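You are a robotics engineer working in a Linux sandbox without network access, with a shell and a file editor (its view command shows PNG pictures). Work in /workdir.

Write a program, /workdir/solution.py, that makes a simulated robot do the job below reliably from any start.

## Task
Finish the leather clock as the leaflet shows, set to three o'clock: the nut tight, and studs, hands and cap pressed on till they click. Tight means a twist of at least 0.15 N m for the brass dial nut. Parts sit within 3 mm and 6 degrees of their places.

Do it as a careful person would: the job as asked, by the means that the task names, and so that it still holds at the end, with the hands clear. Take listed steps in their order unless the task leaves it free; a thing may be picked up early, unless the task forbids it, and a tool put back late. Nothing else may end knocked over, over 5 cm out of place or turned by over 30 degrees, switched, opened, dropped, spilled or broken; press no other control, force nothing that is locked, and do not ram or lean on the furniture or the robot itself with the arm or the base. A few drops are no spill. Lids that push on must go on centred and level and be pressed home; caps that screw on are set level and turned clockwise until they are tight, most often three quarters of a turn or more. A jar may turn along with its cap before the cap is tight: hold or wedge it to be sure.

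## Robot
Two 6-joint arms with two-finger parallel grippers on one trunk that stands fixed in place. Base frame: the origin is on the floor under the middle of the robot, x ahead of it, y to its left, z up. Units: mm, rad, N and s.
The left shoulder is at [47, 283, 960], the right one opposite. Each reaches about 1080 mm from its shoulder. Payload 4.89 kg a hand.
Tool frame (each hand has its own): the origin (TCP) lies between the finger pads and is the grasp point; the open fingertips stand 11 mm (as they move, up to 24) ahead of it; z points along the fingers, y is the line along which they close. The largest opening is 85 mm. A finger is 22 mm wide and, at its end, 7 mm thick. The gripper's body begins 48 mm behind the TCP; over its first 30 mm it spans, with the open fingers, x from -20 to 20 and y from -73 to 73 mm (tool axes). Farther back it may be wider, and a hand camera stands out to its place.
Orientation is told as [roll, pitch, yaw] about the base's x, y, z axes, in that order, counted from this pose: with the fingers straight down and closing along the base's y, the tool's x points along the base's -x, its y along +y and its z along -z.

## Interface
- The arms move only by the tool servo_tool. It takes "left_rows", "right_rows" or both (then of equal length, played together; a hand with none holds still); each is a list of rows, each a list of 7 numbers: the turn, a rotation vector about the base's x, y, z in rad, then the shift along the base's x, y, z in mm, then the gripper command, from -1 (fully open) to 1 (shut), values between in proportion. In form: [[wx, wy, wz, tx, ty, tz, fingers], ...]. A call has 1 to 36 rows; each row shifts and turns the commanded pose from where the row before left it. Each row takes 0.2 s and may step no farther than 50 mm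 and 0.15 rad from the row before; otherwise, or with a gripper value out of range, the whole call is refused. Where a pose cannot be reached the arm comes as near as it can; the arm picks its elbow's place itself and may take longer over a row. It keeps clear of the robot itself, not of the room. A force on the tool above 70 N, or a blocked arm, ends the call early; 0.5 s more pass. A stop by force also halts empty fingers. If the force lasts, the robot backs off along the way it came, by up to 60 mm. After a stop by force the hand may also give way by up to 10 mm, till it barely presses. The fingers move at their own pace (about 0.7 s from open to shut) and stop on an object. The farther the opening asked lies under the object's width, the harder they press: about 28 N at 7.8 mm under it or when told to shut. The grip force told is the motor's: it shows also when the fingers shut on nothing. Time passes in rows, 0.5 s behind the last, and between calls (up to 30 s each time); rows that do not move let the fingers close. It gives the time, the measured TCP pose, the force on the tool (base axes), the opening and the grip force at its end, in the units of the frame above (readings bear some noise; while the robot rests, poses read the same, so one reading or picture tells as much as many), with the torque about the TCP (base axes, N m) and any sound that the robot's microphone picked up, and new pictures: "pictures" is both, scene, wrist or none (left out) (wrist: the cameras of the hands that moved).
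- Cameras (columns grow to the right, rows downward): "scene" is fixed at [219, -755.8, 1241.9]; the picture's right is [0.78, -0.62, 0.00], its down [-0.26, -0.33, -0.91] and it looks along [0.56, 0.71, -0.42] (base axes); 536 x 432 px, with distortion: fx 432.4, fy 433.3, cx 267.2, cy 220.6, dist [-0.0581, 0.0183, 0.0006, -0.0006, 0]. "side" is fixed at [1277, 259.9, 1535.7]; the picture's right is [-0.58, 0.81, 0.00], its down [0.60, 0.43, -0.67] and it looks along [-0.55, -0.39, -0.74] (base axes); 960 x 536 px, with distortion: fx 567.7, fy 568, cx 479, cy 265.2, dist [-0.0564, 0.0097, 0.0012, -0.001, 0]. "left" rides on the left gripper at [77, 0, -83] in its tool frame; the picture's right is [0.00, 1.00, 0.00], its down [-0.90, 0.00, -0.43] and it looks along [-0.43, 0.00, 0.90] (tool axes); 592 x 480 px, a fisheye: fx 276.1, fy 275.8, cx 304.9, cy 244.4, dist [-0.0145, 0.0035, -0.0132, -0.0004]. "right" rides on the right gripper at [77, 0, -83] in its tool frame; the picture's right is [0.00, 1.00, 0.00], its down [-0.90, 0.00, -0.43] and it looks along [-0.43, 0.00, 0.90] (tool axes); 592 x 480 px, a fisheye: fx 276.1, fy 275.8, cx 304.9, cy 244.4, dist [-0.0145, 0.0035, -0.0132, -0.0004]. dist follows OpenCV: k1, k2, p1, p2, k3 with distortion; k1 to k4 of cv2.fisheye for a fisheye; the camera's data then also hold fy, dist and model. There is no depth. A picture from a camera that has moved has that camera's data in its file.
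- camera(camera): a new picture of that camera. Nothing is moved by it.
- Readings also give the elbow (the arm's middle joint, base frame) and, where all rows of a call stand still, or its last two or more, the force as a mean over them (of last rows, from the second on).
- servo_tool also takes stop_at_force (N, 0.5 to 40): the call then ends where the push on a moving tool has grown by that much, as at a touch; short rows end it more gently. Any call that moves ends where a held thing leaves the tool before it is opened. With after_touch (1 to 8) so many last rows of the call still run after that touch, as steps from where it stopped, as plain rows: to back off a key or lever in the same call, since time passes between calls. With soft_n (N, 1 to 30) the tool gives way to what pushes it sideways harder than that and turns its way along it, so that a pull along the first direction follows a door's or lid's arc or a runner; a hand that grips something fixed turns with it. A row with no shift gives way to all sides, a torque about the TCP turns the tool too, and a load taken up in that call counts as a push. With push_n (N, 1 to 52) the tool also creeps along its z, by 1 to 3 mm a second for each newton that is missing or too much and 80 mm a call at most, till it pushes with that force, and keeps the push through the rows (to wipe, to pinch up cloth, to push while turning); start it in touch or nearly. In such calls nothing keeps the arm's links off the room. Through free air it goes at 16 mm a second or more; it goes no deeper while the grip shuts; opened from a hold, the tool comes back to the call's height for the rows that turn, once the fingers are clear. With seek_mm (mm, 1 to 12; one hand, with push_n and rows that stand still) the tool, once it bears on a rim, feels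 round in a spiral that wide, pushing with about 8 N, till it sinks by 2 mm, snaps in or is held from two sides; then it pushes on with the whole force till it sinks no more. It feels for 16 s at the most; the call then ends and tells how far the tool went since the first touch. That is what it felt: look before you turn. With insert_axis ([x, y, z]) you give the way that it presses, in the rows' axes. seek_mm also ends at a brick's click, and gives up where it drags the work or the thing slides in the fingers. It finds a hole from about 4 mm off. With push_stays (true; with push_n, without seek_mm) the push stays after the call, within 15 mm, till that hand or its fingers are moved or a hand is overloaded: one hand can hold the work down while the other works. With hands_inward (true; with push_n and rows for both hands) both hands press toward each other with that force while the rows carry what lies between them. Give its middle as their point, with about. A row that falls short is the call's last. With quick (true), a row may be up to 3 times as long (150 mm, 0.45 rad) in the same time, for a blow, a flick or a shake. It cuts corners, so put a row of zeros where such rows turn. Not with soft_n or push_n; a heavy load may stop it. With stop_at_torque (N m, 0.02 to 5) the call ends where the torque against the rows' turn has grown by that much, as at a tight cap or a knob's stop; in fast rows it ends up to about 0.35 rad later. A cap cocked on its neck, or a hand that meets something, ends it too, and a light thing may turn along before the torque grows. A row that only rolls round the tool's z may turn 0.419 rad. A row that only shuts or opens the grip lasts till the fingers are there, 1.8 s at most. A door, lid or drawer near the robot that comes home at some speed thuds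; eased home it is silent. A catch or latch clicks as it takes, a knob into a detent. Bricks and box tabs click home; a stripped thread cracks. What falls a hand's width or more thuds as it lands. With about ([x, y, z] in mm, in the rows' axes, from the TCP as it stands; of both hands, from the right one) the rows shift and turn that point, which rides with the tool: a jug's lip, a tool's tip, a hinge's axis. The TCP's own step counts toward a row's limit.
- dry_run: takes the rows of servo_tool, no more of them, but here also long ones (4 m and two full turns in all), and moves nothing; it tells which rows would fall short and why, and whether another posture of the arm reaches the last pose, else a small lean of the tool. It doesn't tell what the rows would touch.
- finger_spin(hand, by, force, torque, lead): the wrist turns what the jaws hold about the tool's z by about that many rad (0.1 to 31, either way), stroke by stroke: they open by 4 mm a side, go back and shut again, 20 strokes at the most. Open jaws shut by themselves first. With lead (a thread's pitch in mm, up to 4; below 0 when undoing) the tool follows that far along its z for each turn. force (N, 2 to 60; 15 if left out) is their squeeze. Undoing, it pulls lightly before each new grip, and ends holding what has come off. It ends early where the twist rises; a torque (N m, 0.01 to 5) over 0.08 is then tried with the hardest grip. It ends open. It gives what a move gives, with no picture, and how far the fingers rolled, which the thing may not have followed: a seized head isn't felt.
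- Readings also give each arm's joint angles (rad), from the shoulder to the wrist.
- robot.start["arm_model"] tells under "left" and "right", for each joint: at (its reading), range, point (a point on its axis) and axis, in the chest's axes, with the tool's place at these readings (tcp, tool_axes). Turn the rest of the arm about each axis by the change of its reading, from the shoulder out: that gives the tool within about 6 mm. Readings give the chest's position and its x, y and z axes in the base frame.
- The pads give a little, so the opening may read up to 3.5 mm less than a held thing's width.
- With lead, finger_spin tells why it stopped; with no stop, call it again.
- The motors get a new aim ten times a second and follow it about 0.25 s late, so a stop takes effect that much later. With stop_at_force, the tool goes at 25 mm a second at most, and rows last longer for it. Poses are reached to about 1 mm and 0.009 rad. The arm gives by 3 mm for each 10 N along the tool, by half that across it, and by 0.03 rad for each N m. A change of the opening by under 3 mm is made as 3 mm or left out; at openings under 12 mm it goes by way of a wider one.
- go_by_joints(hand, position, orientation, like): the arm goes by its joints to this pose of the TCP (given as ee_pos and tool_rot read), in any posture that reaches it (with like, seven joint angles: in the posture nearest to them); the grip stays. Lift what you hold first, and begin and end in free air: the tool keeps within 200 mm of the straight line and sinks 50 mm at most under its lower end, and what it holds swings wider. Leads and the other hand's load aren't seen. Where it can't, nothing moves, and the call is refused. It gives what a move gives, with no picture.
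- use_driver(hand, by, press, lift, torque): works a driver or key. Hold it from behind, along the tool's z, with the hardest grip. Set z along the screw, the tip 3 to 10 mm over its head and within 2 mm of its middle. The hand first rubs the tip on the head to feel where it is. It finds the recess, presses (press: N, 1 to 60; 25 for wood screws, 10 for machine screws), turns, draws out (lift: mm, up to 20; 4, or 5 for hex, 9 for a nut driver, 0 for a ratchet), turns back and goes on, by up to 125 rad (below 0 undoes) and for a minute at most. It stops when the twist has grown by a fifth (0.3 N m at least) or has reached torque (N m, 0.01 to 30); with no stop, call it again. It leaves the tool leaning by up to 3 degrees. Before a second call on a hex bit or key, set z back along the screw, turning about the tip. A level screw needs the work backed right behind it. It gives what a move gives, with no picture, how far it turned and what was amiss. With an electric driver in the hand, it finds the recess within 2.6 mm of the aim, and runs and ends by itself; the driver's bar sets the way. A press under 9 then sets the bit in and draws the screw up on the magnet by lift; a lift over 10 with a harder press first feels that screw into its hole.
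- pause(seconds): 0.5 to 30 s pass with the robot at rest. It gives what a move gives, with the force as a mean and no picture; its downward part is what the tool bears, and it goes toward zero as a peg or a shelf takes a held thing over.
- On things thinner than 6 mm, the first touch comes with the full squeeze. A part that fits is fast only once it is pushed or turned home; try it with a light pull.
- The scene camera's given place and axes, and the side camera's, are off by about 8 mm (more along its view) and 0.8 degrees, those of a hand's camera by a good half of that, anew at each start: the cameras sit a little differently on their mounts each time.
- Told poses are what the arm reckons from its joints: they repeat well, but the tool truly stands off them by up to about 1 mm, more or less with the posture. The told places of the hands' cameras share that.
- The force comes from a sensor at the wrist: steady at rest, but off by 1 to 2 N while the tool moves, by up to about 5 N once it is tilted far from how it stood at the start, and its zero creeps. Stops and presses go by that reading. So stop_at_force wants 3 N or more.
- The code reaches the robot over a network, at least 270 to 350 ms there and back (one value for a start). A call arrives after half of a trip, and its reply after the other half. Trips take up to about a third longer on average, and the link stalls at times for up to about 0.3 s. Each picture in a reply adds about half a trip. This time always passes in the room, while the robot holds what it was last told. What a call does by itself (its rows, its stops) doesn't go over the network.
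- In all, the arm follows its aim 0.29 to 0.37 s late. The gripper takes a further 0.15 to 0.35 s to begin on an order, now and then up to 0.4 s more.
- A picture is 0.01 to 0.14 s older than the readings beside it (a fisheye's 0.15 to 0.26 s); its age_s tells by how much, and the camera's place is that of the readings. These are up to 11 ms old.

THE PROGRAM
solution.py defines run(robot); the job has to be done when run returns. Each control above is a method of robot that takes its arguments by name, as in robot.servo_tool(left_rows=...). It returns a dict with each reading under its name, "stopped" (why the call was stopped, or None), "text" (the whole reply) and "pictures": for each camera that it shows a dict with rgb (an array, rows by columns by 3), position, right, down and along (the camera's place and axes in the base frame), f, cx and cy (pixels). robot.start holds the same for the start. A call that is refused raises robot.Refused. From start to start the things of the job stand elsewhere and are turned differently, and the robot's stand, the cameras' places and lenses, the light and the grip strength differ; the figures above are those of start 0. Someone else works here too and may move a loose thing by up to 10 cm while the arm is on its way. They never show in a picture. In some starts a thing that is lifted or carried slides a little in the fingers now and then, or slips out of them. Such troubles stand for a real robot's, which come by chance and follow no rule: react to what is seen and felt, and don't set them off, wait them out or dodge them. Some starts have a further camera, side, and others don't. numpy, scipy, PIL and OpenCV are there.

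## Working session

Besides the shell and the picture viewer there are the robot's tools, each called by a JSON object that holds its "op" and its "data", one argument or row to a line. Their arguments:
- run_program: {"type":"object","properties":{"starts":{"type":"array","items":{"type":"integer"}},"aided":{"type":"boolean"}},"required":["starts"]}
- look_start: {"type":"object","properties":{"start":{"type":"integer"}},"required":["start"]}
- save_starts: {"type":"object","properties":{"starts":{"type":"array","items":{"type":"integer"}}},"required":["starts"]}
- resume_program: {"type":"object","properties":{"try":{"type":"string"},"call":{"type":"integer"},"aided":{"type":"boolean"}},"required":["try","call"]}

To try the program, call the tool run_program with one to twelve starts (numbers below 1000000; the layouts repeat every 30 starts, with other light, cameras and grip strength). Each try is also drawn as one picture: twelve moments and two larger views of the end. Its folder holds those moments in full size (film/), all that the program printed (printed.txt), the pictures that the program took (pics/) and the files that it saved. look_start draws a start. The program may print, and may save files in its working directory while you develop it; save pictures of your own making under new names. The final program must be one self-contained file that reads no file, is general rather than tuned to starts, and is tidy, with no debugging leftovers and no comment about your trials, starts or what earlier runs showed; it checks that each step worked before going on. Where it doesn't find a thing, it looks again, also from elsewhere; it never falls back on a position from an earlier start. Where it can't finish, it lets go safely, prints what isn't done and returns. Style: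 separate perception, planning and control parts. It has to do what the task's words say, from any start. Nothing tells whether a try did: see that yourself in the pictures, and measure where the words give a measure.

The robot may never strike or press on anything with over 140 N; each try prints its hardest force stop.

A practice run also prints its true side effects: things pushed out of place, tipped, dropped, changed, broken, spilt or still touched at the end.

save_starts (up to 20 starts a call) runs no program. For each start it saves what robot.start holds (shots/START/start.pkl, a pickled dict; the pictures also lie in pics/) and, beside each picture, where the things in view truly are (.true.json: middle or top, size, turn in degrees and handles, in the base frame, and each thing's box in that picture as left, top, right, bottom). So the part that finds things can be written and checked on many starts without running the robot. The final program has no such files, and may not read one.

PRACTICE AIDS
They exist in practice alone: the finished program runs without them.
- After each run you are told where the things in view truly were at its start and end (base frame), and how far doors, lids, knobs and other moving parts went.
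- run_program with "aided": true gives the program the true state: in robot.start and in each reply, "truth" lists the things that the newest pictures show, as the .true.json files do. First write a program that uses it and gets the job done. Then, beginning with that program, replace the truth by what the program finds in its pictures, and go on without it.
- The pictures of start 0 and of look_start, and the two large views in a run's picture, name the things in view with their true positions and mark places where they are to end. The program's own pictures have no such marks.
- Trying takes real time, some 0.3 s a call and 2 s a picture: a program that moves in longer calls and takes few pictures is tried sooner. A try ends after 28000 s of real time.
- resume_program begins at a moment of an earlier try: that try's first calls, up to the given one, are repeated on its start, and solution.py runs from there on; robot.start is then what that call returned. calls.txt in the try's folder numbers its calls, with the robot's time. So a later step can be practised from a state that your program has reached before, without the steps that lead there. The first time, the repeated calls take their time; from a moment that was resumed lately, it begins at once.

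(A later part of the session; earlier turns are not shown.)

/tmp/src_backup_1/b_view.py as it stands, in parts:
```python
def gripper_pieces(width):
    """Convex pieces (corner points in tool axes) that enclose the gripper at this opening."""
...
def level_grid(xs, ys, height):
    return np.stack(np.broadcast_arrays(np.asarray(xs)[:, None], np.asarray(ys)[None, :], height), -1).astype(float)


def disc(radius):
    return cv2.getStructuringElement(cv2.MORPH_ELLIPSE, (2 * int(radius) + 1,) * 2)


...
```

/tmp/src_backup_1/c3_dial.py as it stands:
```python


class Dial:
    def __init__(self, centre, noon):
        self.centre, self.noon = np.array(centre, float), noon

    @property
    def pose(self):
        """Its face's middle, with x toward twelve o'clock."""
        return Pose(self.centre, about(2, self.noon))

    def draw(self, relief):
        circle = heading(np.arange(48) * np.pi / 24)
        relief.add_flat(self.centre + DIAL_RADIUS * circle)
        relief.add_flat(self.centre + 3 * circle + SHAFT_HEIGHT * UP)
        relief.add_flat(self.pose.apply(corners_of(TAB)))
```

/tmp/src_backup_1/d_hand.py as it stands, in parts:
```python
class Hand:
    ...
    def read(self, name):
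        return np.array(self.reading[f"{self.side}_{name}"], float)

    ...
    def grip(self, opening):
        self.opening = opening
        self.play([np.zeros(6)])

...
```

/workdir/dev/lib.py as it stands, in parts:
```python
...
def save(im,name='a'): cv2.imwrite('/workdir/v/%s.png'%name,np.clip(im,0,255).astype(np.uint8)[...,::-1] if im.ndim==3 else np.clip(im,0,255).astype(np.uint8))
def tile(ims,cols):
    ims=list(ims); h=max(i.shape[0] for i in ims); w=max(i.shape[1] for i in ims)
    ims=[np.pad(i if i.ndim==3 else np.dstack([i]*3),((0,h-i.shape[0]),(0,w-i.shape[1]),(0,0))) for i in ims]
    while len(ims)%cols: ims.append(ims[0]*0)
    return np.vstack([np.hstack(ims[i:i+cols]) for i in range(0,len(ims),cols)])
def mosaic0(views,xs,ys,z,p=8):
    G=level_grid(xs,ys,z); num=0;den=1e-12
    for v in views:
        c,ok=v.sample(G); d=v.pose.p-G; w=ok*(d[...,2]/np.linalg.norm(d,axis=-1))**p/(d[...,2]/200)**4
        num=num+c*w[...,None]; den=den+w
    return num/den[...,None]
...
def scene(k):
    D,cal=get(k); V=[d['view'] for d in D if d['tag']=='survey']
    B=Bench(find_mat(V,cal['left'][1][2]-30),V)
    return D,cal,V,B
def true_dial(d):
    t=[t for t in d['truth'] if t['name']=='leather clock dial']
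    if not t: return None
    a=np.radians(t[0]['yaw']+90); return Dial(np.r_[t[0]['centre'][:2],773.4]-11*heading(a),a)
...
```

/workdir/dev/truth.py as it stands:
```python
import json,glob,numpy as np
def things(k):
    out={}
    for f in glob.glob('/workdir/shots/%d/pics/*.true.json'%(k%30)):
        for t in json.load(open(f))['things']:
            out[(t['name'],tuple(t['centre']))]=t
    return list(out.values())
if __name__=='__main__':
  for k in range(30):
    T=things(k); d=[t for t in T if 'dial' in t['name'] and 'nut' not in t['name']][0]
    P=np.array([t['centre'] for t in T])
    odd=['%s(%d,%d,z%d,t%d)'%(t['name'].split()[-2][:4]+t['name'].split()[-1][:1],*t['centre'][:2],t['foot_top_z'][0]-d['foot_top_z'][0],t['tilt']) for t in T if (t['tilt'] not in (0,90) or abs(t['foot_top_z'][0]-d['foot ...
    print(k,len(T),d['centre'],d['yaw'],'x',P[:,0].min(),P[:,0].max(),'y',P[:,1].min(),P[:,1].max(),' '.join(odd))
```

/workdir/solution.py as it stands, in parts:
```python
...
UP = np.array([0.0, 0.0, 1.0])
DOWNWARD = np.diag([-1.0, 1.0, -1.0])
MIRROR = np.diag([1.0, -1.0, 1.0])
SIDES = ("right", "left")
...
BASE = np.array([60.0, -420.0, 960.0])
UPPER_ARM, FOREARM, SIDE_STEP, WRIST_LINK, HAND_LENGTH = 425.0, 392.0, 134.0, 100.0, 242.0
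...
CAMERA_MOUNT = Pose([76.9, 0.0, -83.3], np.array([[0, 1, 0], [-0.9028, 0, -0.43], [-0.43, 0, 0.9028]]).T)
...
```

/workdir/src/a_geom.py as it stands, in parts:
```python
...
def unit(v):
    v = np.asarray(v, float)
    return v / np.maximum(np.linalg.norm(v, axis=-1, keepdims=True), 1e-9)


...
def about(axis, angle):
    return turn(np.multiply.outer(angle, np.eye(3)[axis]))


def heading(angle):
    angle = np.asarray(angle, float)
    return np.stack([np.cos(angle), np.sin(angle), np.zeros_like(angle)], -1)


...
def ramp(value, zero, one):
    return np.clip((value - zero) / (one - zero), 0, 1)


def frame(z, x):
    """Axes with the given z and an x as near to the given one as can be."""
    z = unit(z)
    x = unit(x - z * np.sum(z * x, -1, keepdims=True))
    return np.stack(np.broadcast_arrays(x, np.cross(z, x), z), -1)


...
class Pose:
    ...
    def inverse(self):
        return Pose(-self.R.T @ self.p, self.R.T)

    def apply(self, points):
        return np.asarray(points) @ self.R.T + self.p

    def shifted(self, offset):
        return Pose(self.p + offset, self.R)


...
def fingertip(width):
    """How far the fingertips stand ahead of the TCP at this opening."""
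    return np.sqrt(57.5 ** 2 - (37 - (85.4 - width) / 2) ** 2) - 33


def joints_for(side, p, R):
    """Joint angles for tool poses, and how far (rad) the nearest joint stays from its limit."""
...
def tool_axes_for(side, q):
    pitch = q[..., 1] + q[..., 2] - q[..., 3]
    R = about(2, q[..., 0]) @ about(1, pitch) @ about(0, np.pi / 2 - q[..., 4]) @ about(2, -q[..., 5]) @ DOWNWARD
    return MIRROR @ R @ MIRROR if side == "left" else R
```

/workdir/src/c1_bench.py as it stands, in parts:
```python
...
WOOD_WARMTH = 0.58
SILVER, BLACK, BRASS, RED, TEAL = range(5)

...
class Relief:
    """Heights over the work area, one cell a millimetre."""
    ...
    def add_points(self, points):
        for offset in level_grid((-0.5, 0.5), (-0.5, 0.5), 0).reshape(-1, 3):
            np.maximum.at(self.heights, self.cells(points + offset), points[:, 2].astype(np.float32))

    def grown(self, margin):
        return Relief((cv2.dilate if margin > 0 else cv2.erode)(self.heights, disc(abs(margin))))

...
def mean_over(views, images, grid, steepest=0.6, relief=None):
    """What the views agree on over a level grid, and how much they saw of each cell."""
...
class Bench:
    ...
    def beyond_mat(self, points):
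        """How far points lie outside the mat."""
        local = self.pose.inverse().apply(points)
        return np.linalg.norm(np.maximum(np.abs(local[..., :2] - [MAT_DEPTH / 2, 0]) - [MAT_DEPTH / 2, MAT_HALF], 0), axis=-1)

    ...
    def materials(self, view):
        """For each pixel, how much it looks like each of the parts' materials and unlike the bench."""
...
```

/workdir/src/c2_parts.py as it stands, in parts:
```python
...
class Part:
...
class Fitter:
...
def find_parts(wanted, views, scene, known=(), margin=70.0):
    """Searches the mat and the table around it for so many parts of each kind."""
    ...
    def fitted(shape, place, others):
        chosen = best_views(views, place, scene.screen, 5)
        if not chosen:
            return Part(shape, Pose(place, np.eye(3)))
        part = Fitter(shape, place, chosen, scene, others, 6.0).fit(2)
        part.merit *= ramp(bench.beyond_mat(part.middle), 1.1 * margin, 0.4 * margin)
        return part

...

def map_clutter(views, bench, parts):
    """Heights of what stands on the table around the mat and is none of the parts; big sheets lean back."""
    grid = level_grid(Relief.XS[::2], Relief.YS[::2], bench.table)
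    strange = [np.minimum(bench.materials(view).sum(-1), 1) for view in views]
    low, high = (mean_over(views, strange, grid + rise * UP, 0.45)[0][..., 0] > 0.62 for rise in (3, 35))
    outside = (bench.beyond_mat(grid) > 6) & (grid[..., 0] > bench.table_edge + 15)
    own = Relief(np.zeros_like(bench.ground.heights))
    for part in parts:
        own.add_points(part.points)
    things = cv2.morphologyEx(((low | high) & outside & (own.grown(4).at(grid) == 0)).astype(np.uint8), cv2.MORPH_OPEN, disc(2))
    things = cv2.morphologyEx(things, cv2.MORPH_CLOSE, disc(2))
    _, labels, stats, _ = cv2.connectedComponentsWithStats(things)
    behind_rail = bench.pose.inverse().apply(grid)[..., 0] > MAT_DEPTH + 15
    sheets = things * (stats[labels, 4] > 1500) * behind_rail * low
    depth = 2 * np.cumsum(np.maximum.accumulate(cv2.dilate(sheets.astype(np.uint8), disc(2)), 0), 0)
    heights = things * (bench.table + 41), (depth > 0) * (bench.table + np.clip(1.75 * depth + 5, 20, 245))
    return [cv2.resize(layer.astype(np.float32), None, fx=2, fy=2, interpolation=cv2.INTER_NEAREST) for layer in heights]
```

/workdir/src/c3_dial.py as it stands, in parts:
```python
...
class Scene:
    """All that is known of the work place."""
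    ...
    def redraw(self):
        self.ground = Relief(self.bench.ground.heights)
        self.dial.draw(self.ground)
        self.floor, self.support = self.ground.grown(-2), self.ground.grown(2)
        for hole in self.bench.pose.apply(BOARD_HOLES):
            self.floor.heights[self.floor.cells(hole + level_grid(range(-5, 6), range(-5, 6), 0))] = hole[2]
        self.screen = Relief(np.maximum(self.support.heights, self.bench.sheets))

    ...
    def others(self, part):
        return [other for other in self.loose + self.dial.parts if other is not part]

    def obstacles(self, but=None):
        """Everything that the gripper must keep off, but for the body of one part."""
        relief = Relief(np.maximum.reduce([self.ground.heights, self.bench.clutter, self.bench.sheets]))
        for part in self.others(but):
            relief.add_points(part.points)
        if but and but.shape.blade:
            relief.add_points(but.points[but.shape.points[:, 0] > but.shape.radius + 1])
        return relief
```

```bash
cd /workdir
cat > src/c4_plan.py <<'EOF'


HOVER, CEILING, FLOOR_GAP, LEAST_ROOM = 45.0, 80.0, 1.2, 0.12
LOWEST_PITCH, SEAT_LEAN = np.radians(19), np.radians(35)
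WRIST_BALL = 62 * np.vstack([np.sin(a) * CIRCLE[::step] - np.cos(a) * UP for a, step in ((0, 48), (0.5, 8), (1, 4), (1.5, 4))])


class Seat:
    """A part's place on the dial. It first meets its hole or shaft `entry` mm above home and slides freely down to `slack`."""

    def __init__(self, shape, place, entry, slack, turn_from_noon=0.0, press_opening=0.0, label=""):
        self.shape, self.entry, self.slack, self.press_opening = shape, entry, slack, press_opening
        self.pose, self.name = Pose(place, about(2, turn_from_noon)), shape.name + label


def stud_seat(shape, hour):
    return Seat(shape, HOLE_CIRCLE * heading(-hour * HOUR), 8, 1.8, label=f" at {hour} o'clock")


SEATS = ([stud_seat(TURQUOISE, 12)] + [stud_seat(PYRAMID, hour) for hour in (3, 6, 9)]
         + [stud_seat(ROUND, hour) for hour in range(1, 12) if hour % 3]
         + [Seat(ROSETTE, 0 * UP, 16.5, 0), Seat(NUT, 8 * UP, 8.5, 3), Seat(HOUR_HAND, 17.5 * UP, 8.5, 1.5, -3 * HOUR, 8.5),
            Seat(MINUTE_HAND, 26.3 * UP, 8.2, 1.5, 0, 6), Seat(CAP, 34.1 * UP, 5.9, 1)])


def like_turns(shape):
    """The turns about its own axis that leave a part looking the same."""
    count = 1 if shape.blade else 4 if shape.square else 24
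    return about(2, np.arange(count) * 2 * np.pi / count)


@lru_cache(None)
def gripper_points(width):
    """Points all over the gripper: close together on the fingers' ends, farther apart on the rest."""
    shares = np.linspace(0, 1, 40)[:, None, None, None]
    points = np.vstack([(piece + shares * (piece[:, None] - piece)).reshape(-1, 3) for piece in gripper_pieces(width)])
    front = points[:, 2] > fingertip(width) - 28
    return [some[np.unique(np.round(some / spacing), axis=0, return_index=True)[1]].astype(np.float32)
            for some, spacing in ((points[front], 4.5), (points[~front], 13))]


def placed(p, R, points):
    return np.swapaxes(R.astype(np.float32) @ points.T.astype(np.float32), -1, -2) + p[..., None, :].astype(np.float32)


def gap_over(relief, points):
    return (points[..., 2] - relief.at(points)).min(-1)


def wrist_points(side, p, R, q):
    """Points on the undersides of the three wrist housings."""
    mirror = MIRROR if side == "left" else np.eye(3)
    pitch = (q[:, 1] + q[:, 2] - q[:, 3])[:, None]
    last = p - HAND_LENGTH * R[:, :, 2]
    middle = last - WRIST_LINK * (np.cos(pitch) * heading(q[:, 0]) @ mirror - np.sin(pitch) * UP)
    first = middle - SIDE_STEP * heading(q[:, 0] + np.pi / 2) @ mirror
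    return np.concatenate([centre[:, None] + WRIST_BALL for centre in (last, middle, first)], 1)


class Space:
    """The room that is left for the arms."""

    def __init__(self, relief):
        self.relief = relief
        self.near = {margin: relief.grown(margin) for margin in (1, 3, 5)}
        self.wide = Relief(cv2.dilate(relief.heights, np.ones((15, 15), np.uint8)))
        self.wider = Relief(cv2.dilate(relief.heights, np.ones((31, 31), np.uint8)))

    def headroom(self, side, p, R, points):
        """How far the tool's points and the wrist stay above things."""
        q, _ = joints_for(side, p, R)
        return np.minimum(gap_over(self.wide, placed(p, R, points)), gap_over(self.wider, wrist_points(side, p, R, q)))

    def costs(self, side, p, R, width, opening):
        """How awkward tool poses are for closing or opening the fingers; infinite where they can't be taken."""
        cost = np.full(len(p), np.inf)
        tips = np.array([(x, y, fingertip(width)) for x in (-11, 11) for y in (-width / 2 - 7, width / 2 + 7)])
        at = np.nonzero((R[:, 2, 2] < -np.sin(LOWEST_PITCH)) & (np.abs(R[:, 2, 1]) < 0.62))[0]
        at = at[gap_over(self.relief, placed(p[at], R[at], tips)) > FLOOR_GAP]
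        room = np.min([joints_for(side, p[at] + offset, R[at])[1] for offset in (0, -HOVER * R[at, :, 2], HOVER * UP)], 0)
        at, room = at[room > LEAST_ROOM], room[room > LEAST_ROOM]
        ends, body = gripper_points(round(opening))
        free = self.headroom(side, p[at], R[at], body[::5]) > 2
        at, room = at[free], room[free]
        ends = placed(p[at], R[at], np.vstack([ends, gripper_points(round(width))[0][::2]]))
        gaps = {margin: gap_over(relief, ends) for margin, relief in self.near.items()}
        cost[at] = (ramp(room, 0.6, LEAST_ROOM) + 0.5 * (np.arccos(np.minimum(-R[at, 2, 2], 1)) ** 2 + (R[at, 2, 1] / 0.25) ** 2)
                    + 0.4 * (gaps[5] < FLOOR_GAP) + 1.6 * (gaps[3] < FLOOR_GAP) + 0.5 * ramp(gaps[1], 2.5, FLOOR_GAP))
        cost[at[gaps[1] < FLOOR_GAP]] = np.inf
        at = at[gaps[1] >= FLOOR_GAP]
        clear = self.headroom(side, p[at], R[at], body)
        cost[at] += np.where(clear > 2, 0.5 * ramp(clear, 8, 2), np.inf)
        return cost


class Grips:
    """Ways to hold a part between the pads, as tool poses in the part's own frame."""

    def __init__(self, p, R, widths, costs):
        self.p, self.R, self.widths, self.own_costs = p, R, widths, costs
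        self.leans = np.arccos(np.clip(-R[:, 2, 2], -1, 1))
        self.lowest = p[:, 2] + R[:, 2, 2] * fingertip(widths) - 11 * np.abs(R[:, 2, 0])

    def only(self, which):
        return Grips(self.p[which], self.R[which], self.widths[which], self.own_costs[which])

    def costs(self, space, side, places, axes, play, lifts=0.0):
        """A table of costs, with a row for each pose of the part and a column for each grip."""
        p = placed(places + np.zeros((len(axes), 3)), axes, self.p) + np.multiply.outer(lifts, UP)
        R = axes[:, None] @ self.R
        table = np.empty(p.shape[:2])
        for width in np.unique(self.widths):
            same = self.widths == width
            table[:, same] = space.costs(side, p[:, same].reshape(-1, 3), R[:, same].reshape(-1, 3, 3),
                                         width, width + 2 * play).reshape(len(axes), -1)
        return table


def pad_depths(p, R, width, points):
    """How far inside the pads' outline points lie, for each tool pose."""
    seen = (points - p[:, None]) @ R
    return np.minimum(11 - np.abs(seen[..., 0]), fingertip(width) - seen[..., 2])


@lru_cache(None)
def true_grips(shape):
    """Grips on opposite walls, which leave the part in a known pose in the hand."""
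    leans = np.radians(np.r_[-170:-40:10, -40:41:5, 50:181:10])
    spins = np.radians(np.arange(0, 360, 15)) if shape.blade else [0.0]
    lean, spin, depth, shift = (a.ravel() for a in np.meshgrid(leans, spins, (-0.5, 1, 2, 3.5, 5, 7), (-8, -4, 0, 4, 8)))
    width = 2 * shape.radius
    R = about(2, spin) @ about(1, lean) @ DOWNWARD
    p = np.mean(shape.wall) * UP - R[:, :, 0] * shift[:, None] - R[:, :, 2] * (fingertip(width) - depth)[:, None]
    wall = level_grid(np.linspace(-6, 6, 5) * shape.square, [0], 0) + np.linspace(*shape.wall, 9)[:, None] * UP
    hold = np.clip(pad_depths(p, R, width, wall.reshape(-1, 3)), 0, 5).mean(1)
    return Grips(p, R, np.full(len(p), width), 2.5 * ramp(hold, 3.2, 1) ** 2 + np.abs(shift) / 30).only(hold > 1.1)


def rough_grips(part):
    """Grips across any two sides of a part as it lies, good enough to carry it to a better place."""
    spin, lean, roll, drop = (a.ravel() for a in np.meshgrid(
        np.radians(np.arange(0, 360, 15)), np.radians(np.arange(-45, 46, 15)), (-0.25, 0, 0.25), (0.5, 2, 4)))
    R = part.pose.R.T @ about(2, spin) @ about(0, roll) @ about(1, lean) @ DOWNWARD
    body = part.shape.points[part.shape.points[:, 0] <= part.shape.radius + 0.5]
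    across = body @ R[:, :, 1].T
    widths = 2 * np.ceil(np.ptp(across, axis=0) / 2)
    p = (part.shape.middle + R[:, :, 1] * ((across.max(0) + across.min(0)) / 2 - R[:, :, 1] @ part.shape.middle)[:, None]
         - R[:, :, 2] * (fingertip(widths) - drop)[:, None])
    nearest_flat = np.abs(R[:, :, 1]).max(1) if part.shape.square else np.maximum(np.abs(R[:, 2, 1]), np.hypot(R[:, 0, 1], R[:, 1, 1]))
    return Grips(p, R, widths, 2 + 6 * (1 - nearest_flat) + ramp(drop, 4, 0) * 1.5)


class Move:
    """One carry: which hand takes a part how, and where it sets it down (nowhere, if it goes to its seat)."""

    def __init__(self, cost, side=None, part=None, taken=None, grips=None, index=0, play=0.0, rest=None):
        self.cost, self.side, self.part, self.rest = cost, side, part, rest
        if grips:
            self.grip, self.width = Pose(grips.p[index], grips.R[index]), grips.widths[index]
            self.taken, self.opening = Pose(part.pose.p, taken), self.width + 2 * play


def cheapest(moves):
    return min(moves, key=lambda move: move.cost, default=Move(np.inf))


def seat_poses(space, side, seat, dial, grips):
    """For each way round that a part may be seated and each grip: the cost, and how far above home the fingers let it go."""
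    gaps = np.maximum(seat.slack, 1.7 - grips.lowest)
    home = dial.pose @ seat.pose
    axes = home.R @ like_turns(seat.shape)
    usable = (grips.leans < (0.05 if seat.shape is NUT else SEAT_LEAN + 0.01)) & (gaps < seat.entry - 3.2)
    table = np.full((len(axes), len(gaps)), np.inf)
    if usable.any():
        table[:, usable] = grips.only(usable).costs(space, side, home.p, axes, 3, gaps[usable] + 2 * (seat.shape is NUT))
    return axes, table + 1.5 * ramp(seat.entry - gaps, 6, 3.2) + 1.5 * grips.leans ** 2, gaps


class Planner:
    """Chooses the next carry of a part toward its seat."""
    PLAY, DETOUR = 4.0, 1.5

    def __init__(self, scene, part, seat, chance=0.0):
        self.scene, self.part, self.seat, self.shape, self.chance = scene, part, seat, part.shape, chance
        self.space = Space(scene.obstacles(part))
        self.rng = np.random.default_rng()
        self.seating, self.taking = {}, {}
        self.open_space = Space(scene.obstacles(part, blade=False)) if self.shape.blade else self.space
        self.spots = self.free_spots()

    def free_spots(self):
        """Bare places on the mat, with room around them."""
        bench, part = self.scene.bench, self.part
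        spots = bench.pose.apply(level_grid(np.arange(30, 320, 15), np.arange(-330, 331, 15), 0).reshape(-1, 3))
        bare = np.abs(self.open_space.relief.heights - bench.level) < 0.5
        room = cv2.distanceTransform((self.open_space.relief.heights < bench.level + 0.5).astype(np.uint8), cv2.DIST_L2, 3)
        cells = self.space.relief.cells(spots)
        local = bench.pose.inverse().apply(spots)
        usable = bare[cells] & (room[cells] > self.shape.radius + 18) & ((local[:, 0] > LABEL[1] + 20) | (np.abs(local[:, 1]) > LABEL[3] + 20))
        worth = np.minimum(room[cells], 70) - 0.15 * local[:, 0] - 0.02 * np.linalg.norm(spots - part.middle, axis=1)
        chosen = []
        for spot in spots[usable][np.argsort(-worth[usable])]:
            if len(chosen) < 8 and all(np.linalg.norm(spot - other) > 70 for other in chosen):
                chosen.append(spot)
        return np.array(chosen)

    def upright_axes(self):
        """The part's axes, turned about its own axis so that y is level where its shape allows."""
        axes = self.part.pose.R
        return frame(axes[:, 2], -UP) if len(like_turns(self.shape)) > 4 and self.part.tilt > 0.03 else axes

    def take(self, side, play):
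        """The grips by which a hand can take the part, with the cost of each and the part's axes that go with it."""
        if (side, play) not in self.taking:
            grips, axes = true_grips(self.shape), self.upright_axes() @ like_turns(self.shape)
            table = grips.costs(self.space, side, self.part.pose.p, axes, play) + grips.own_costs + 0.6 * (self.PLAY - play)
            table += self.chance * self.rng.random(table.shape)
            usable = np.isfinite(table.min(0))
            self.taking[side, play] = grips.only(usable), table.min(0)[usable], axes[table.argmin(0)[usable]]
        return self.taking[side, play]

    def straight_to_seat(self, side, play):
        grips, costs, axes = self.take(side, play)
        if not len(costs) or np.abs(self.shape.rests - self.part.tilt).min() > 0.03:
            return Move(np.inf)
        costs = costs + seat_poses(self.open_space, side, self.seat, self.scene.dial, grips)[1].min(0)
        best = costs.argmin()
        return Move(costs[best], side, self.part, axes[best], grips, best, play)

    def rest_poses(self, tilt):
        """The part's places and axes as it would rest at the free spots, where that leaves it clear of everything."""
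        axes = about(2, np.arange(12) * HOUR) @ about(1, tilt)
        heights = 0.6 - (axes[:, 2] @ self.shape.points.T).min(1)
        places = (self.spots[:, None] - axes @ self.shape.middle * [1, 1, 0] + heights[:, None] * UP).reshape(-1, 3)
        axes = np.tile(axes, (len(self.spots), 1, 1))
        points = placed(places, axes, self.shape.points[::3])
        clear = (gap_over(self.open_space.wide, points) > 0) & (self.scene.bench.beyond_mat(points).max(1) == 0)
        return places[clear], axes[clear]

    def onward_costs(self, places, axes):
        """What it would cost to take the part from each of these poses to its seat."""
        costs = np.full(len(axes), np.inf)
        for side in SIDES:
            if side not in self.seating:
                grips = true_grips(self.shape)
                grips = grips.only((grips.own_costs < 1.5) & ((np.abs(grips.R[:, 1, 1]) > 0.99) | (self.shape.blade is None)))
                seating = seat_poses(self.open_space, side, self.seat, self.scene.dial, grips)[1].min(0) + grips.own_costs
                self.seating[side] = grips.only(np.isfinite(seating)), seating[np.isfinite(seating)]
            grips, seating = self.seating[side]
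            for flip in (0.0, np.pi) if len(seating) and not self.shape.blade else (0.0,) * bool(len(seating)):
                costs = np.minimum(costs, (grips.costs(self.open_space, side, places, axes @ about(2, flip), self.PLAY) + seating).min(1))
        return costs

    def set_down(self, side, play, places, axes, further):
        """The best carry to one of these poses, given what each would cost further on."""
        grips, costs, taken = self.take(side, play)
        keep = np.argsort(further)[:16]
        keep = keep[np.isfinite(further[keep])]
        if not len(costs) or not len(keep):
            return Move(np.inf)
        flips = about(2, np.array([0.0] if self.shape.blade else [0, np.pi]))
        places, axes = np.repeat(places[keep], len(flips), 0), (axes[keep, None] @ flips).reshape(-1, 3, 3)
        few = np.argsort(costs)[:400]
        table = (0.5 * grips.only(few).costs(self.open_space, side, places, axes, self.PLAY) + costs[few]
                 + np.repeat(further[keep], len(flips))[:, None])
        row, column = np.unravel_index(table.argmin(), table.shape)
        return Move(table.min(), side, self.part, taken[few[column]], grips, few[column], play, Pose(places[row], axes[row]))

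    def by_way_of_rest(self, play):
        """A carry to a pose from which the part can go to its seat; failing that, to one that is nearer upright."""
        moves = []
        for tilt in self.shape.rests if any(len(self.take(side, play)[1]) for side in SIDES) else ():
            places, axes = self.rest_poses(tilt)
            further = self.onward_costs(places, axes) + self.DETOUR + 0.4 * (0 < tilt < 1.5)
            if tilt < self.part.tilt - 0.3:
                further = np.minimum(further, 9 + tilt)
            moves += [self.set_down(side, play, places, axes, further + self.chance * self.rng.random(len(further))) for side in SIDES]
        return cheapest(moves)

    def roughly_aside(self, play):
        """A carry to a free spot as the part lies, turned about the vertical at most."""
        grips, moves, pose = rough_grips(self.part), [], self.part.pose
        for side in SIDES:
            costs = grips.costs(self.space, side, pose.p, pose.R[None], play)[0] + grips.own_costs + 0.6 * (self.PLAY - play)
            costs += self.chance * self.rng.random(len(costs))
            few = np.argsort(costs)[:20]
            axes = np.tile(about(2, np.arange(4) * np.pi / 2) @ pose.R, (len(self.spots), 1, 1))
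            places = np.repeat(self.spots, 4, 0) - axes @ self.shape.middle * [1, 1, 0] + (2 + pose.p[2] - self.part.points[:, 2].min()) * UP
            table = 0.3 * grips.only(few).costs(self.open_space, side, places, axes, play) + costs[few] + 6
            table[gap_over(self.open_space.wide, placed(places, axes, self.shape.points[::3])) < 0] = np.inf
            row, column = np.unravel_index(table.argmin(), table.shape)
            moves.append(Move(table.min(), side, self.part, pose.R, grips, few[column], play, Pose(places[row], axes[row])))
        return cheapest(moves)

    def next_move(self):
        best = Move(np.inf)
        for play in (self.PLAY, self.PLAY / 2):
            if self.seat:
                best = cheapest([best] + [self.straight_to_seat(side, play) for side in SIDES])
                if best.cost > 4:
                    best = cheapest([best, self.by_way_of_rest(play)])
            if best.cost < 7:
                return best
        return cheapest([best] + [self.roughly_aside(play) for play in (self.PLAY, self.PLAY / 2)])


def route(side, start, goal, space, points):
    """Tool poses that lead up, across and to above a goal, with the wrist's joints turning evenly on the way."""
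    first, last = (joints_for(side, pose.p, pose.R)[0] for pose in (start, goal))
    count = int(np.ceil(max(np.abs(last - first).max() / 0.12, np.linalg.norm(goal.p - start.p) / 40, 1)))
    shares = np.linspace(0, 1, count + 1)[:, None]
    p, R = start.p + shares * (goal.p - start.p), tool_axes_for(side, first + shares * (last - first))
    inward = (MIRROR @ BASE if side == "left" else BASE) - p
    for _ in range(40):
        p[:, 2] += np.maximum(-space.headroom(side, p, R, points), 0)
        short = joints_for(side, p, R)[0][:, 2] < 0.14
        if not short.any():
            break
        p[short] += 4 * unit(inward[short] * [1, 1, 0])
    return [Pose(*pose) for pose in zip(p, R)]


def viewpoint(side, start, eyes, eye_costs, target, space, spin=None):
    """A tool pose that puts the camera at one of the eyes with the target in good view, or None."""
    turns, nods, rolls = (np.radians(a.ravel()) for a in np.meshgrid(np.arange(0, 360, 15), (-20, -10, 0, 10, 20), (-30, -15, 0, 15, 30)))
    R = frame((target - eyes)[:, None], -heading(turns)) @ (about(1, nods) @ about(0, rolls))
    p = eyes[:, None] - R @ CAMERA_MOUNT.p
    q, room = joints_for(side, p, R)
    motion = 0.5 * np.abs(q - joints_for(side, start.p, start.R)[0]).max(-1) if spin is None else 3 * np.abs(q[..., 5] - spin)
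    cost = (np.reshape(eye_costs, (-1, 1)) + (nods / 0.3) ** 2 + (rolls / 0.5) ** 2 + motion).ravel()
    order = np.argsort(cost)
    order = order[room.ravel()[order] > 0.15][:4000]
    points = np.vstack(gripper_points(85))[::3]
    for first in range(0, len(order), 200):
        batch = order[first:first + 200]
        free = batch[space.headroom(side, p.reshape(-1, 3)[batch], R.reshape(-1, 3, 3)[batch], points) > 0]
        if len(free):
            return Pose(p.reshape(-1, 3)[free[0]], R.reshape(-1, 3, 3)[free[0]])
    return None
EOF
python - <<'EOF'
p='/workdir/src/c3_dial.py'; s=open(p).read()
s=s.replace('def obstacles(self, but=None):','def obstacles(self, but=None, blade=True):').replace('if but and but.shape.blade:','if but and blade and but.shape.blade:')
open(p,'w').write(s)
EOF
ls /tmp/found*.pkl | wc -l
cat > dev/plan_test.py <<'EOF'
exec(open('/workdir/dev/lib.py').read())
BY={s.name:s for s in SHAPES}
def load(k):
    D,cal,V,B=scene(k); S=[d for d in D if d['tag']=='survey']; dial=[true_dial(x) for x in S if true_dial(x)][-1]
    B.clutter,B.sheets=map_clutter(V,B,[]); sc=Scene(B,dial)
    f='/tmp/found2_%d.pkl'%k
    if not os.path.exists(f):
        F=find_parts({s:s.count for s in SHAPES},V,sc); pickle.dump([(p.shape.name,p.pose.p,p.pose.R) for p in F],open(f,'wb'))
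    sc.loose=[Part(BY[n],Pose(p,R)) for n,p,R in pickle.load(open(f,'rb'))]
    B.clutter,B.sheets=map_clutter(V,B,sc.loose); sc.redraw()
    return sc,V
if __name__=='__main__':
  for k in [int(a) for a in sys.argv[1:]]:
    sc,V=load(k); out=[]; t0=time.time()
    for seat in SEATS:
        c=[p for p in sc.loose if p.shape is seat.shape]
        if not c: out.append('none'); continue
        p=max(c,key=lambda p:min(np.linalg.norm(p.middle-o.middle) for o in sc.others(p)) if len(sc.others(p)) else 0); txt=seat.shape.name[:2]+'%d'%np.degrees(p.tilt)
        for i in range(3):
            m=Planner(sc,p,seat).next_move()
            if not np.isfinite(m.cost): txt+=' FAIL%s'%sc.bench.pose.inverse().apply(p.middle).round(); break
            el=np.degrees(np.arcsin(-(m.taken@m.grip).R[2,2]))
            txt+=' %s%.1f'%(m.side[0],m.cost)+('e%d'%el if el<60 else '')+('T' if m.opening-m.width<5 else '')
            if m.rest is None: break
            p.pose=m.rest; txt+='>%d'%np.degrees(p.tilt)
        sc.loose.remove(p); sc.dial.fitted.append((seat.shape,seat.pose)); out.append(txt)
    print(k,'%ds'%(time.time()-t0),' | '.join(out),flush=True)
EOF
export OMP_NUM_THREADS=1 OPENBLAS_NUM_THREADS=1; python dev/plan_test.py 1 2  & python dev/plan_test.py 14 27; wait
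```

```text
15
1 39s tu36 l2.2>0 r0.2 | py0 l2.6 | py0 r0.2 | py0 r0.1 | ro90 r3.0>49 r0.7e40 | ro90 l2.7>0 r0.0 | ro90 l4.1e59>49 r0.7e40 | ro90 FAIL[400. 175.  -0.] | ro90 l7.2>89 r3.7e20 | ro90 r2.8>49 r0.7e40 | ro90 FAIL[ 173. -271.    8.] | ro90 r3.0>49 r0.8e45 | ro6 r2.7>0 r0.7 | nu0 r0.7 | ho1 r0.2 | mi0 r0.6 | ca0 r1.4
14 51s tu0 r1.2 | py0 r0.1 | py0 r0.1 | py0 r0.1 | ro90 l2.8>49 r0.7e40 | ro90 l11.0>90 l2.2>0 r0.0 | ro90 l2.7>0 r0.0 | ro90 r11.4>90 r2.3>0 r0.0 | ro90 r2.8>0 r0.0 | ro90 r4.6>49 r0.7e40 | ro90 r5.6>89 l3.7e20 | ro127 r6.9>89 l3.7e20 | ro16 r2.8>0 r0.7 | nu0 r0.8 | ho11 r2.5>0 r0.5 | mi0 r0.7 | ca0 r1.4
2 50s tu0 l0.9 | py0 l0.7 | py0 r1.2 | py148 r7.1>89 r2.6e59>0 r0.1 | ro90 l6.1>49 r0.7e40 | ro130 l5.4e29>49 r0.7e40 | ro90 l6.0e59>49 r0.7e40 | ro90 r8.4>90 l2.4>0 r0.0 | ro90 l6.0e59>49 r0.7e40 | ro90 r2.8>49 r0.7e40 | ro90 l9.6>90 l2.5e59>0 l0.0 | ro89 r3.0>49 r0.8e45 | ro0 l0.9 | nu2 r2.6>0 r0.6 | ho0 r0.6 | mi0 r1.3 | ca0 r1.4
27 57s tu0 FAIL[365. 119.   6.] | py0 l1.8 | py0 r0.1 | py0 r0.1 | ro90 r3.0>49 r0.7e40 | ro90 l2.8>49 r0.7e40 | ro89 r2.8>49 r0.7e40 | ro159 l8.8>159 l6.3>89 r3.7e20 | ro90 l2.8>49 l0.7e40 | ro90 l2.8>49 l0.7e40 | ro90 r3.0>49 l0.8e40 | ro90 r3.0>49 r0.9e45 | ro7 r2.8>0 r0.7 | nu39 r2.8e50>0 r0.6 | ho0 r1.0 | mi6 r2.7>0 r0.5 | ca0 r1.4/workdir/dev/plan_test.py:22: RuntimeWarning: invalid value encountered in arcsin
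  el=np.degrees(np.arcsin(-(m.taken@m.grip).R[2,2]))
```

```bash
cd /workdir
python - <<'EOF'
p='/workdir/src/c4_plan.py'; s=open(p).read()
a=s.index('def rough_grips(part):'); b=s.index('class Move:')
s=s[:a]+'''def rough_grips(part, rng, count=12000):
    """Grips across any two sides of a part as it lies, good enough to carry it to a better place."""
    spin, lean, roll, depth, shift = rng.uniform((0, -0.9, -0.3, 1, -9.5), (2 * np.pi, 0.9, 0.3, 6, 9.5), (count, 5)).T
    R = part.pose.R.T @ about(2, spin) @ about(0, roll) @ about(1, lean) @ DOWNWARD
    body = part.shape.points[part.shape.points[:, 0] <= part.shape.radius + 0.5][::2]
    across = R[:, :, 1].astype(np.float32) @ body.T
    touches = [ramp(side - side.max(1, keepdims=True), -1.5, 0) for side in (across, -across)]
    one, other = (touch @ body / touch.sum(1, keepdims=True) for touch in touches)
    skew = np.linalg.norm(np.cross(unit(one - other), R[:, :, 1]), axis=1)
    widths = 2 * np.ceil(np.ptp(across, axis=1) / 2 - 0.2)
    p = (one + other) / 2 - R[:, :, 0] * shift[:, None] - R[:, :, 2] * (fingertip(widths) - depth)[:, None]
    hold = np.min([pad_depths(p, R, widths[:, None], point[:, None])[:, 0] for point in (one, other)], 0)
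    return Grips(p, R, widths, 3 * skew + 3 * ramp(hold, 4.5, 0.5) ** 2).only((hold > 0.5) & (skew < 0.7))


'''+s[b:]
s=s.replace('grips, moves, pose = rough_grips(self.part), [], self.part.pose','grips, moves, pose = rough_grips(self.part, self.rng), [], self.part.pose')
s=s.replace("+ self.DETOUR + 0.4 * (0 < tilt < 1.5)","+ self.DETOUR + 1.2 * (tilt == 0 and self.shape.pin > 0)")
s=s.replace("(-0.5, 1, 2, 3.5, 5, 7), (-8, -4, 0, 4, 8)))","(-0.5, 1, 2, 3.2, 4.5, 6.5), (-8.5, -6, -3, 0, 3, 6, 8.5)))")
open(p,'w').write(s)
p='/workdir/dev/plan_test.py'; s=open(p).read()
s=s.replace("el=np.degrees(np.arcsin(-(m.taken@m.grip).R[2,2]))","el=np.degrees(np.arcsin(min(1,-(m.taken@m.grip).R[2,2]))); worst=max(worst,m.cost); u=sc.bench.pose.inverse().apply(p.middle).round()\n            if m.cost>7: txt+=str(u[:2])")
s=s.replace("txt=seat.shape.name[:2]+'%d'%np.degrees(p.tilt)","txt=seat.shape.name[:2]+'%d'%np.degrees(p.tilt); worst=0")
s=s.replace("out.append(txt)","out+=[txt]*bool(worst>6.5 or 'FAIL' in txt)")
open(p,'w').write(s)
EOF
export OMP_NUM_THREADS=1 OPENBLAS_NUM_THREADS=1; timeout 570 python dev/plan_test.py 1 2 3 5 7 9 11 13 & timeout 570 python dev/plan_test.py 14 27 26 28 15 17 22; wait
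```

```text
1 68s ro90 FAIL[400. 175.  -0.] | ro90 l6.7>90 l2.2>49 l0.6e40 | ro90[ 173. -271.] r7.3>90 r2.2>49 r0.6e40
14 74s ro90[328. 267.] l7.9>90 r2.2>49 r0.6e40 | ro127[ 234. -379.] r7.1>89 l3.9e20
2 60s py148 r6.9>89 r2.6>45 r0.8e44 | ro90[ 16. -40.] l7.4>90 r2.2>49 r0.6e40
27 77s tu0 FAIL[365. 119.   6.] | ro159 l6.6>159 l6.0>89 r3.9e20
3 74s ro90[266. 153.] l7.3>90 r2.2>49 r0.6e40 | ca2 r6.6e51>0 r1.3
26 77s ro90 FAIL[360. -77.  -0.] | ro90[330.  14.] l7.6>89 r3.9e20 | ro90 r6.9T>49 l0.6e40 | ro81[ 253. -321.] r7.2>81 r2.2>49 l0.6e40
5 71s ro89 r6.5>89 r2.2>49 r0.6e40 | ro90 FAIL[360. 259.  -0.] | ro90 l6.6>90 l2.4>49 l0.8e35
28 115s py151 r6.8>89 r3.1>45 r1.4e59 | ro90 FAIL[360. 183.  -0.] | ro173[ 165. -207.] r8.3>173 l6.0>173 r6.0>173
7 100s ro90 FAIL[398. -53.  -0.] | ro90[ 292. -205.] r8.1>90 r2.2>49 r0.6e40 | ro90[ 207. -145.] r7.3>90 r2.2>49 r0.6e40 | ro90[330. 351.] l7.5>90 l2.2>49 l0.6e40
15 77s 
```

```bash
cd /workdir
cat > dev/dbg1.py <<'EOF'
__name__='x'
exec(open('/workdir/dev/plan_test.py').read())
ims=[]
for k,uv in ((5,(360,259)),(26,(360,-77)),(27,(365,119)),(28,(360,183))):
    sc,V=load(k); c=sc.bench.pose.apply([*uv,0]); p=min(sc.loose,key=lambda p:np.linalg.norm(p.middle-c))
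    rel=sc.obstacles(p); G=sc.bench.pose.apply(level_grid(uv[0]+np.arange(70,-50,-.5),uv[1]+np.arange(60,-60,-.5),0))
    im=mosaic0(V,np.arange(70,-50,-.5)+c[0],np.arange(60,-60,-.5)+c[1],745)
    h=np.clip((rel.at(G)-sc.bench.table)*4,0,255); h=np.dstack([h]*3)
    q=sc.bench.pose.inverse().apply(p.points); h[((uv[0]+70-q[:,0])*2).astype(int),((uv[1]+60-q[:,1])*2).astype(int)]=(255,0,0)
    ims+=[im,h]; print(k,p.middle,p.pose.R[:,2],[np.hypot(p.middle[0]-60,p.middle[1]-s*420) for s in(-1,1)])
save(tile(ims,4))
EOF
python dev/dbg1.py
```

```text
5 [974.7  230.04 743.08] [-0.55 -0.84  0.  ] [np.float64(1122.1578824046726), np.float64(934.2185581279664)]
26 [979.23 -60.3  742.61] [ 0.61  0.79 -0.  ] [np.float64(987.1020128517849), np.float64(1037.1432743936934)]
27 [990.7   76.52 749.42] [ 0. -0.  1.] [np.float64(1054.860068584181), np.float64(992.0577653758783)]
28 [978.38 142.62 742.68] [ 0.03 -1.    0.  ] [np.float64(1077.0128282746425), np.float64(959.3550617415692)]
```

View /workdir/v/a.png

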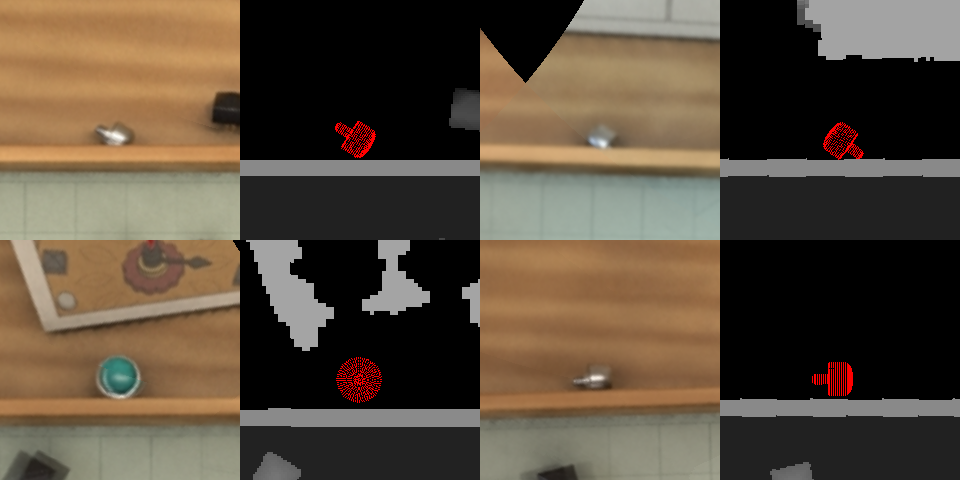

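```bash
cd /workdir
python - <<'EOF'
p='/workdir/src/c2_parts.py'; s=open(p).read()
a=s.index('def map_clutter(')
s=s[:a]+'''def map_clutter(views, bench, parts, least_area):
    """Heights of what stands around the mat and is none of the parts: low things beside it, leaning sheets behind it."""
    grid = level_grid(Relief.XS[::2], Relief.YS[::2], bench.table)
    strange = [np.minimum(bench.materials(view).sum(-1), 1) for view in views]
    (low, weight), (high, _) = (mean_over(views, strange, grid + rise * UP, 0.45) for rise in (3, 35))
    own = Relief(np.zeros_like(bench.ground.heights))
    for part in parts:
        own.add_points(part.points)
    outside = (bench.beyond_mat(grid) > 6) & (grid[..., 0] > bench.table_edge + 15) & (own.grown(4).at(grid) == 0)
    low, high = (cv2.morphologyEx(cv2.morphologyEx(((layer[..., 0] > 0.62) & outside).astype(np.uint8), cv2.MORPH_OPEN, disc(2)),
                                  cv2.MORPH_CLOSE, disc(2)) for layer in (low, high))
    local = bench.pose.inverse().apply(grid)
    behind = local[..., 0] > MAT_DEPTH + 22
    things = (low | high) * ((local[..., 0] < MAT_DEPTH) | (np.abs(local[..., 1]) > MAT_HALF + 10))
    _, labels, stats, _ = cv2.connectedComponentsWithStats(low)
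    sheets = behind & ((low > 0) & (4 * stats[labels, 4] > least_area) | (weight < 0.02))
    depth = 2 * np.cumsum(np.maximum.accumulate(cv2.dilate(sheets.astype(np.uint8), np.ones((3, 9))), 0), 0).astype(np.float32)
    depth = np.maximum(depth, cv2.dilate(depth * (depth > 40), np.ones((1, 35))))
    heights = things * (bench.table + 41), (depth > 0) * (bench.table + np.minimum(1.75 * depth + 4, 245))
    return [cv2.resize(layer.astype(np.float32), None, fx=2, fy=2, interpolation=cv2.INTER_NEAREST) for layer in heights]
'''
open(p,'w').write(s)
p='/workdir/src/c4_plan.py'; s=open(p).read()
s=s.replace('''    """Points all over the gripper: close together on the fingers' ends, farther apart on the rest."""''','''    """Points on the fingers' ends, on their knuckles and on the gripper's body, ever farther apart."""''')
s=s.replace('''    front = points[:, 2] > fingertip(width) - 28
    return [some[np.unique(np.round(some / spacing), axis=0, return_index=True)[1]].astype(np.float32)
            for some, spacing in ((points[front], 4.5), (points[~front], 13))]''','''    zones = np.digitize(fingertip(width) - points[:, 2], (25, 52))
    return [points[zones == zone][np.unique(np.round(points[zones == zone] / spacing), axis=0, return_index=True)[1]]
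            for zone, spacing in enumerate((5, 8, 14))]''')
s=s.replace("ends, body = gripper_points(round(opening))","ends, knuckles, body = gripper_points(round(opening))")
s=s.replace('''        clear = self.headroom(side, p[at], R[at], body)
        cost[at] += np.where(clear > 2, 0.5 * ramp(clear, 8, 2), np.inf)
''','''        knuckles = placed(p[at], R[at], knuckles)
        clear = np.minimum(self.headroom(side, p[at], R[at], body), gap_over(self.near[3], knuckles))
        cost[at] += np.where(clear > 2, 0.5 * ramp(np.minimum(clear, gap_over(self.wide, knuckles)), 8, 2), np.inf)
''')
a=s.index('class Move:'); b=s.index('def cheapest(')
s=s[:a]+'''class Move:
    """One carry: which hand takes a part how, and where it sets it down (nowhere, if it goes to its seat).

    `cost` counts the whole way to the seat, `risk` the taking alone. With `pull`, the part is only dragged that far."""

    def __init__(self, cost, risk=np.inf, side=None, taken=None, grip=None, width=0.0, play=0.0, rest=None, pull=None):
        self.cost, self.risk, self.side, self.taken, self.grip = cost, risk, side, taken, grip
        self.width, self.opening, self.rest, self.pull = width, width + 2 * play, rest, pull


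'''+s[b:]
s=s.replace('''    def only(self, which):''','''    def __getitem__(self, index):
        return Pose(self.p[index], self.R[index])

    def only(self, which):''')
s=s.replace('''        costs = costs + seat_poses(self.open_space, side, self.seat, self.scene.dial, grips)[1].min(0)
        best = costs.argmin()
        return Move(costs[best], side, self.part, axes[best], grips, best, play)''','''        whole = costs + seat_poses(self.open_space, side, self.seat, self.scene.dial, grips)[1].min(0)
        best = whole.argmin()
        return Move(whole[best], costs[best], side, Pose(self.part.pose.p, axes[best]), grips[best], grips.widths[best], play)''')
s=s.replace('''        few = np.argsort(costs)[:400]
        table''','''        ranked = np.argsort(costs)
        kinds = np.round(grips.R[ranked].reshape(-1, 9)[:, [2, 5, 8]], 2)
        few = np.concatenate([ranked[(kinds == kind).all(1)][:2 if self.shape.blade else 14] for kind in np.unique(kinds, axis=0)])
        table''')
s=s.replace('''        return Move(table.min(), side, self.part, taken[few[column]], grips, few[column], play, Pose(places[row], axes[row]))''','''        best = few[column]
        return Move(table.min(), costs[best], side, Pose(self.part.pose.p, taken[best]), grips[best], grips.widths[best], play,
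                    Pose(places[row], axes[row]))''')
s=s.replace('''            moves.append(Move(table.min(), side, self.part, pose.R, grips, few[column], play, Pose(places[row], axes[row])))''','''            best = few[column]
            moves.append(Move(table.min(), costs[best], side, pose, grips[best], grips.widths[best], play, Pose(places[row], axes[row])))''')
s=s.replace("self.open_space, side, places, axes, play) + costs[few] + 6","self.open_space, side, places, axes, play) + costs[few]")
a=s.index('    def next_move(self):'); b=s.index('def route(')
s=s[:a]+'''    def drag(self, count=6000):
        """A short pull with shut fingertips on the part's top, toward where it has more room."""
        points, relief = self.part.points, self.open_space.relief
        top = points[points[:, 2] > points[:, 2].max() - 0.6].mean(0)
        room = cv2.distanceTransform((relief.heights < points[:, 2].min() + 3).astype(np.uint8), cv2.DIST_L2, 5)
        pulls = (np.array([10, 16, 24])[:, None, None] * CIRCLE[::2]).reshape(-1, 3)
        on_way = room[relief.cells(self.part.middle + np.linspace(0, 1, 5)[:, None, None] * pulls)]
        worth = np.minimum(on_way[-1], 32) - 0.2 * np.linalg.norm(pulls, axis=1) + 2 * self.chance * self.rng.random(len(pulls))
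        usable = (on_way.min(0) > on_way[0] - 1) & (self.part.middle[0] + pulls[:, 0] > self.scene.bench.table_edge + 20)
        pull = pulls[np.argmax(worth - 100 * ~usable)]
        spin, lean, roll, x, y = self.rng.uniform((0, 0, -0.15, -10, -4), (2 * np.pi, 0.55, 0.15, 10, 4), (count, 5)).T
        flip = about(2, np.pi * (np.arange(count) % 2))
        R = about(2, spin) @ about(0, roll) @ about(1, -lean) @ DOWNWARD
        touch = np.c_[np.maximum(x, 10 * ramp(lean, 0.05, 0.3) - 10 * ramp(lean, 0.05, 0)), y, np.full(count, fingertip(0))]
        p, R = top - np.einsum("nij,nj->ni", R, touch), R @ flip
        moves = []
        for side in SIDES:
            costs = sum(self.open_space.costs(side, p + shift, R, 0, 0) for shift in (0, pull)) / 2 + np.abs(y) / 4
            best = costs.argmin()
            moves.append(Move(costs[best], costs[best], side, self.part.pose, self.part.pose.inverse() @ Pose(p[best], R[best]), pull=pull))
        return cheapest(moves)

    def onward(self, play):
        best = cheapest([self.straight_to_seat(side, play) for side in SIDES])
        return best if best.cost < 3.3 else cheapest([best, self.by_way_of_rest(play)])

    def next_move(self):
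        """The first of these ways that is easy enough, else the least risky: onward, just aside, or a drag."""
        tried = []
        for way, handicap in ((lambda: self.onward(self.PLAY), 0), (lambda: self.onward(self.PLAY / 2), 0),
                              (lambda: self.roughly_aside(self.PLAY), 1), (lambda: self.roughly_aside(self.PLAY / 2), 1), (self.drag, 6)):
            move = way()
            if np.isfinite(move.cost):
                tried.append((move.risk + handicap, len(tried), move))
                if min(tried)[0] < 3.5:
                    break
        return min(tried)[2] if tried else None


'''+s[b:]
open(p,'w').write(s)
p='/workdir/dev/plan_test.py'; s=open(p).read()
s=s.replace("map_clutter(V,B,[])","map_clutter(V,B,[],3000)").replace("map_clutter(V,B,sc.loose)","map_clutter(V,B,sc.loose,100)")
s=s.replace("if not np.isfinite(m.cost):","if m is None:").replace("worst=max(worst,m.cost)","worst=max(worst,m.risk+9*(m.pull is not None))").replace("if m.cost>7:","if m.risk>3.5 or m.pull is not None:").replace("(m.side[0],m.cost)","(m.side[0],m.risk)").replace("worst>6.5","worst>3.5 or i>1")
s=s.replace("            if m.rest is None: break","            if m.pull is not None: txt+='pull%s'%m.pull[:2].round(); p.pose=p.pose.shifted(m.pull); continue\n            if m.rest is None: break").replace("range(3)","range(5)")
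open(p,'w').write(s)
EOF
export OMP_NUM_THREADS=1 OPENBLAS_NUM_THREADS=1; timeout 570 python dev/plan_test.py 5 27 2 7 9 11 & timeout 570 python dev/plan_test.py 26 28 14 13 17 22; wait
```

```text
26 76s ro90 FAIL[360. -77.  -0.] | ro90 l1.7>89 r0.1>49 l0.6e40 | ro90 l3.5>89 r0.1>49 l0.6e40 | ro81 r1.2>81 r0.0>49 l0.6e40
5 77s ro89 r0.7>89 r0.1>49 r0.6e40 | ro89 r0.5>89 r0.1>49 r0.6e40 | ro90[360. 259.] l0.8Tpull[24.  0.] l1.1>90 r0.1>49 l0.6e40 | ro90 l0.2>90 l0.1>49 l0.6e45
27 74s tu0[365. 119.] l0.5Tpull[ 17. -17.] l1.6 | ro159 l0.6>159 l0.2>89 r0.1>49 l0.6e40
28 100s tu164 l0.2>164 l0.2e55>89 r0.1>39 r0.4e50 | py151 l0.3>89 r0.2>45 r0.7e59 | ro90[360. 183.] l1.1Tpull[24.  0.] l0.7>90 r0.1>49 l0.6e45 | ro173 r2.2>173 l2.8e26>89 r0.1>49 l0.6e40
2 51s py148 r0.3>89 r0.2>45 r0.8e44 | ro90 r0.2>90 r0.1>49 r0.6e40 | ro90 l1.2>90 r0.1>49 r0.6e40
14 66s ro90 l2.1>90 r0.1>49 r0.6e40 | ro90 r0.3>90 r0.1>49 r0.6e40 | ro127 r1.7>89 r0.1>49 r0.6e40
7 107s ro90 FAIL[398. -53.  -0.] | ro175 l0.1>175 l0.0>175 l0.0>175 l0.0>175 l0.0>175 | ro90 r2.5>90 r0.1>49 r0.6e40 | ro90 r1.4>90 r0.1>49 r0.6e40 | ro90 l1.0>90 l0.1>49 l0.6e40
13 50s ro90 r0.5>90 r0.1>49 l0.6e40
9 90s ro162 r0.3>162 r0.4>89 r0.1>49 l0.6e40 | ro89 r0.2>89 r0.1>49 r0.6e40
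17 61s ro89 r0.7>89 r0.1>49 r0.6e40 | ro90 l3.3e29>89 r0.1>49 l0.8
11 64s py152 r0.3>89 r0.2>45 r0.8e44 | ro90 FAIL[399. 123.  -0.] | ro90 r0.7>90 r0.1>49 l0.6e40 | ro90 l0.3>90 l0.1>49 l0.6e40 | ro90 l3.2>90 r0.1>49 l0.8e50
22 61s py145 r0.7>89 r0.2>45 l0.8e44 | ro90 r0.5>90 r0.1>49 r0.6e40 | ro90 r0.7e50>90 l0.1>49 r0.6e40
```

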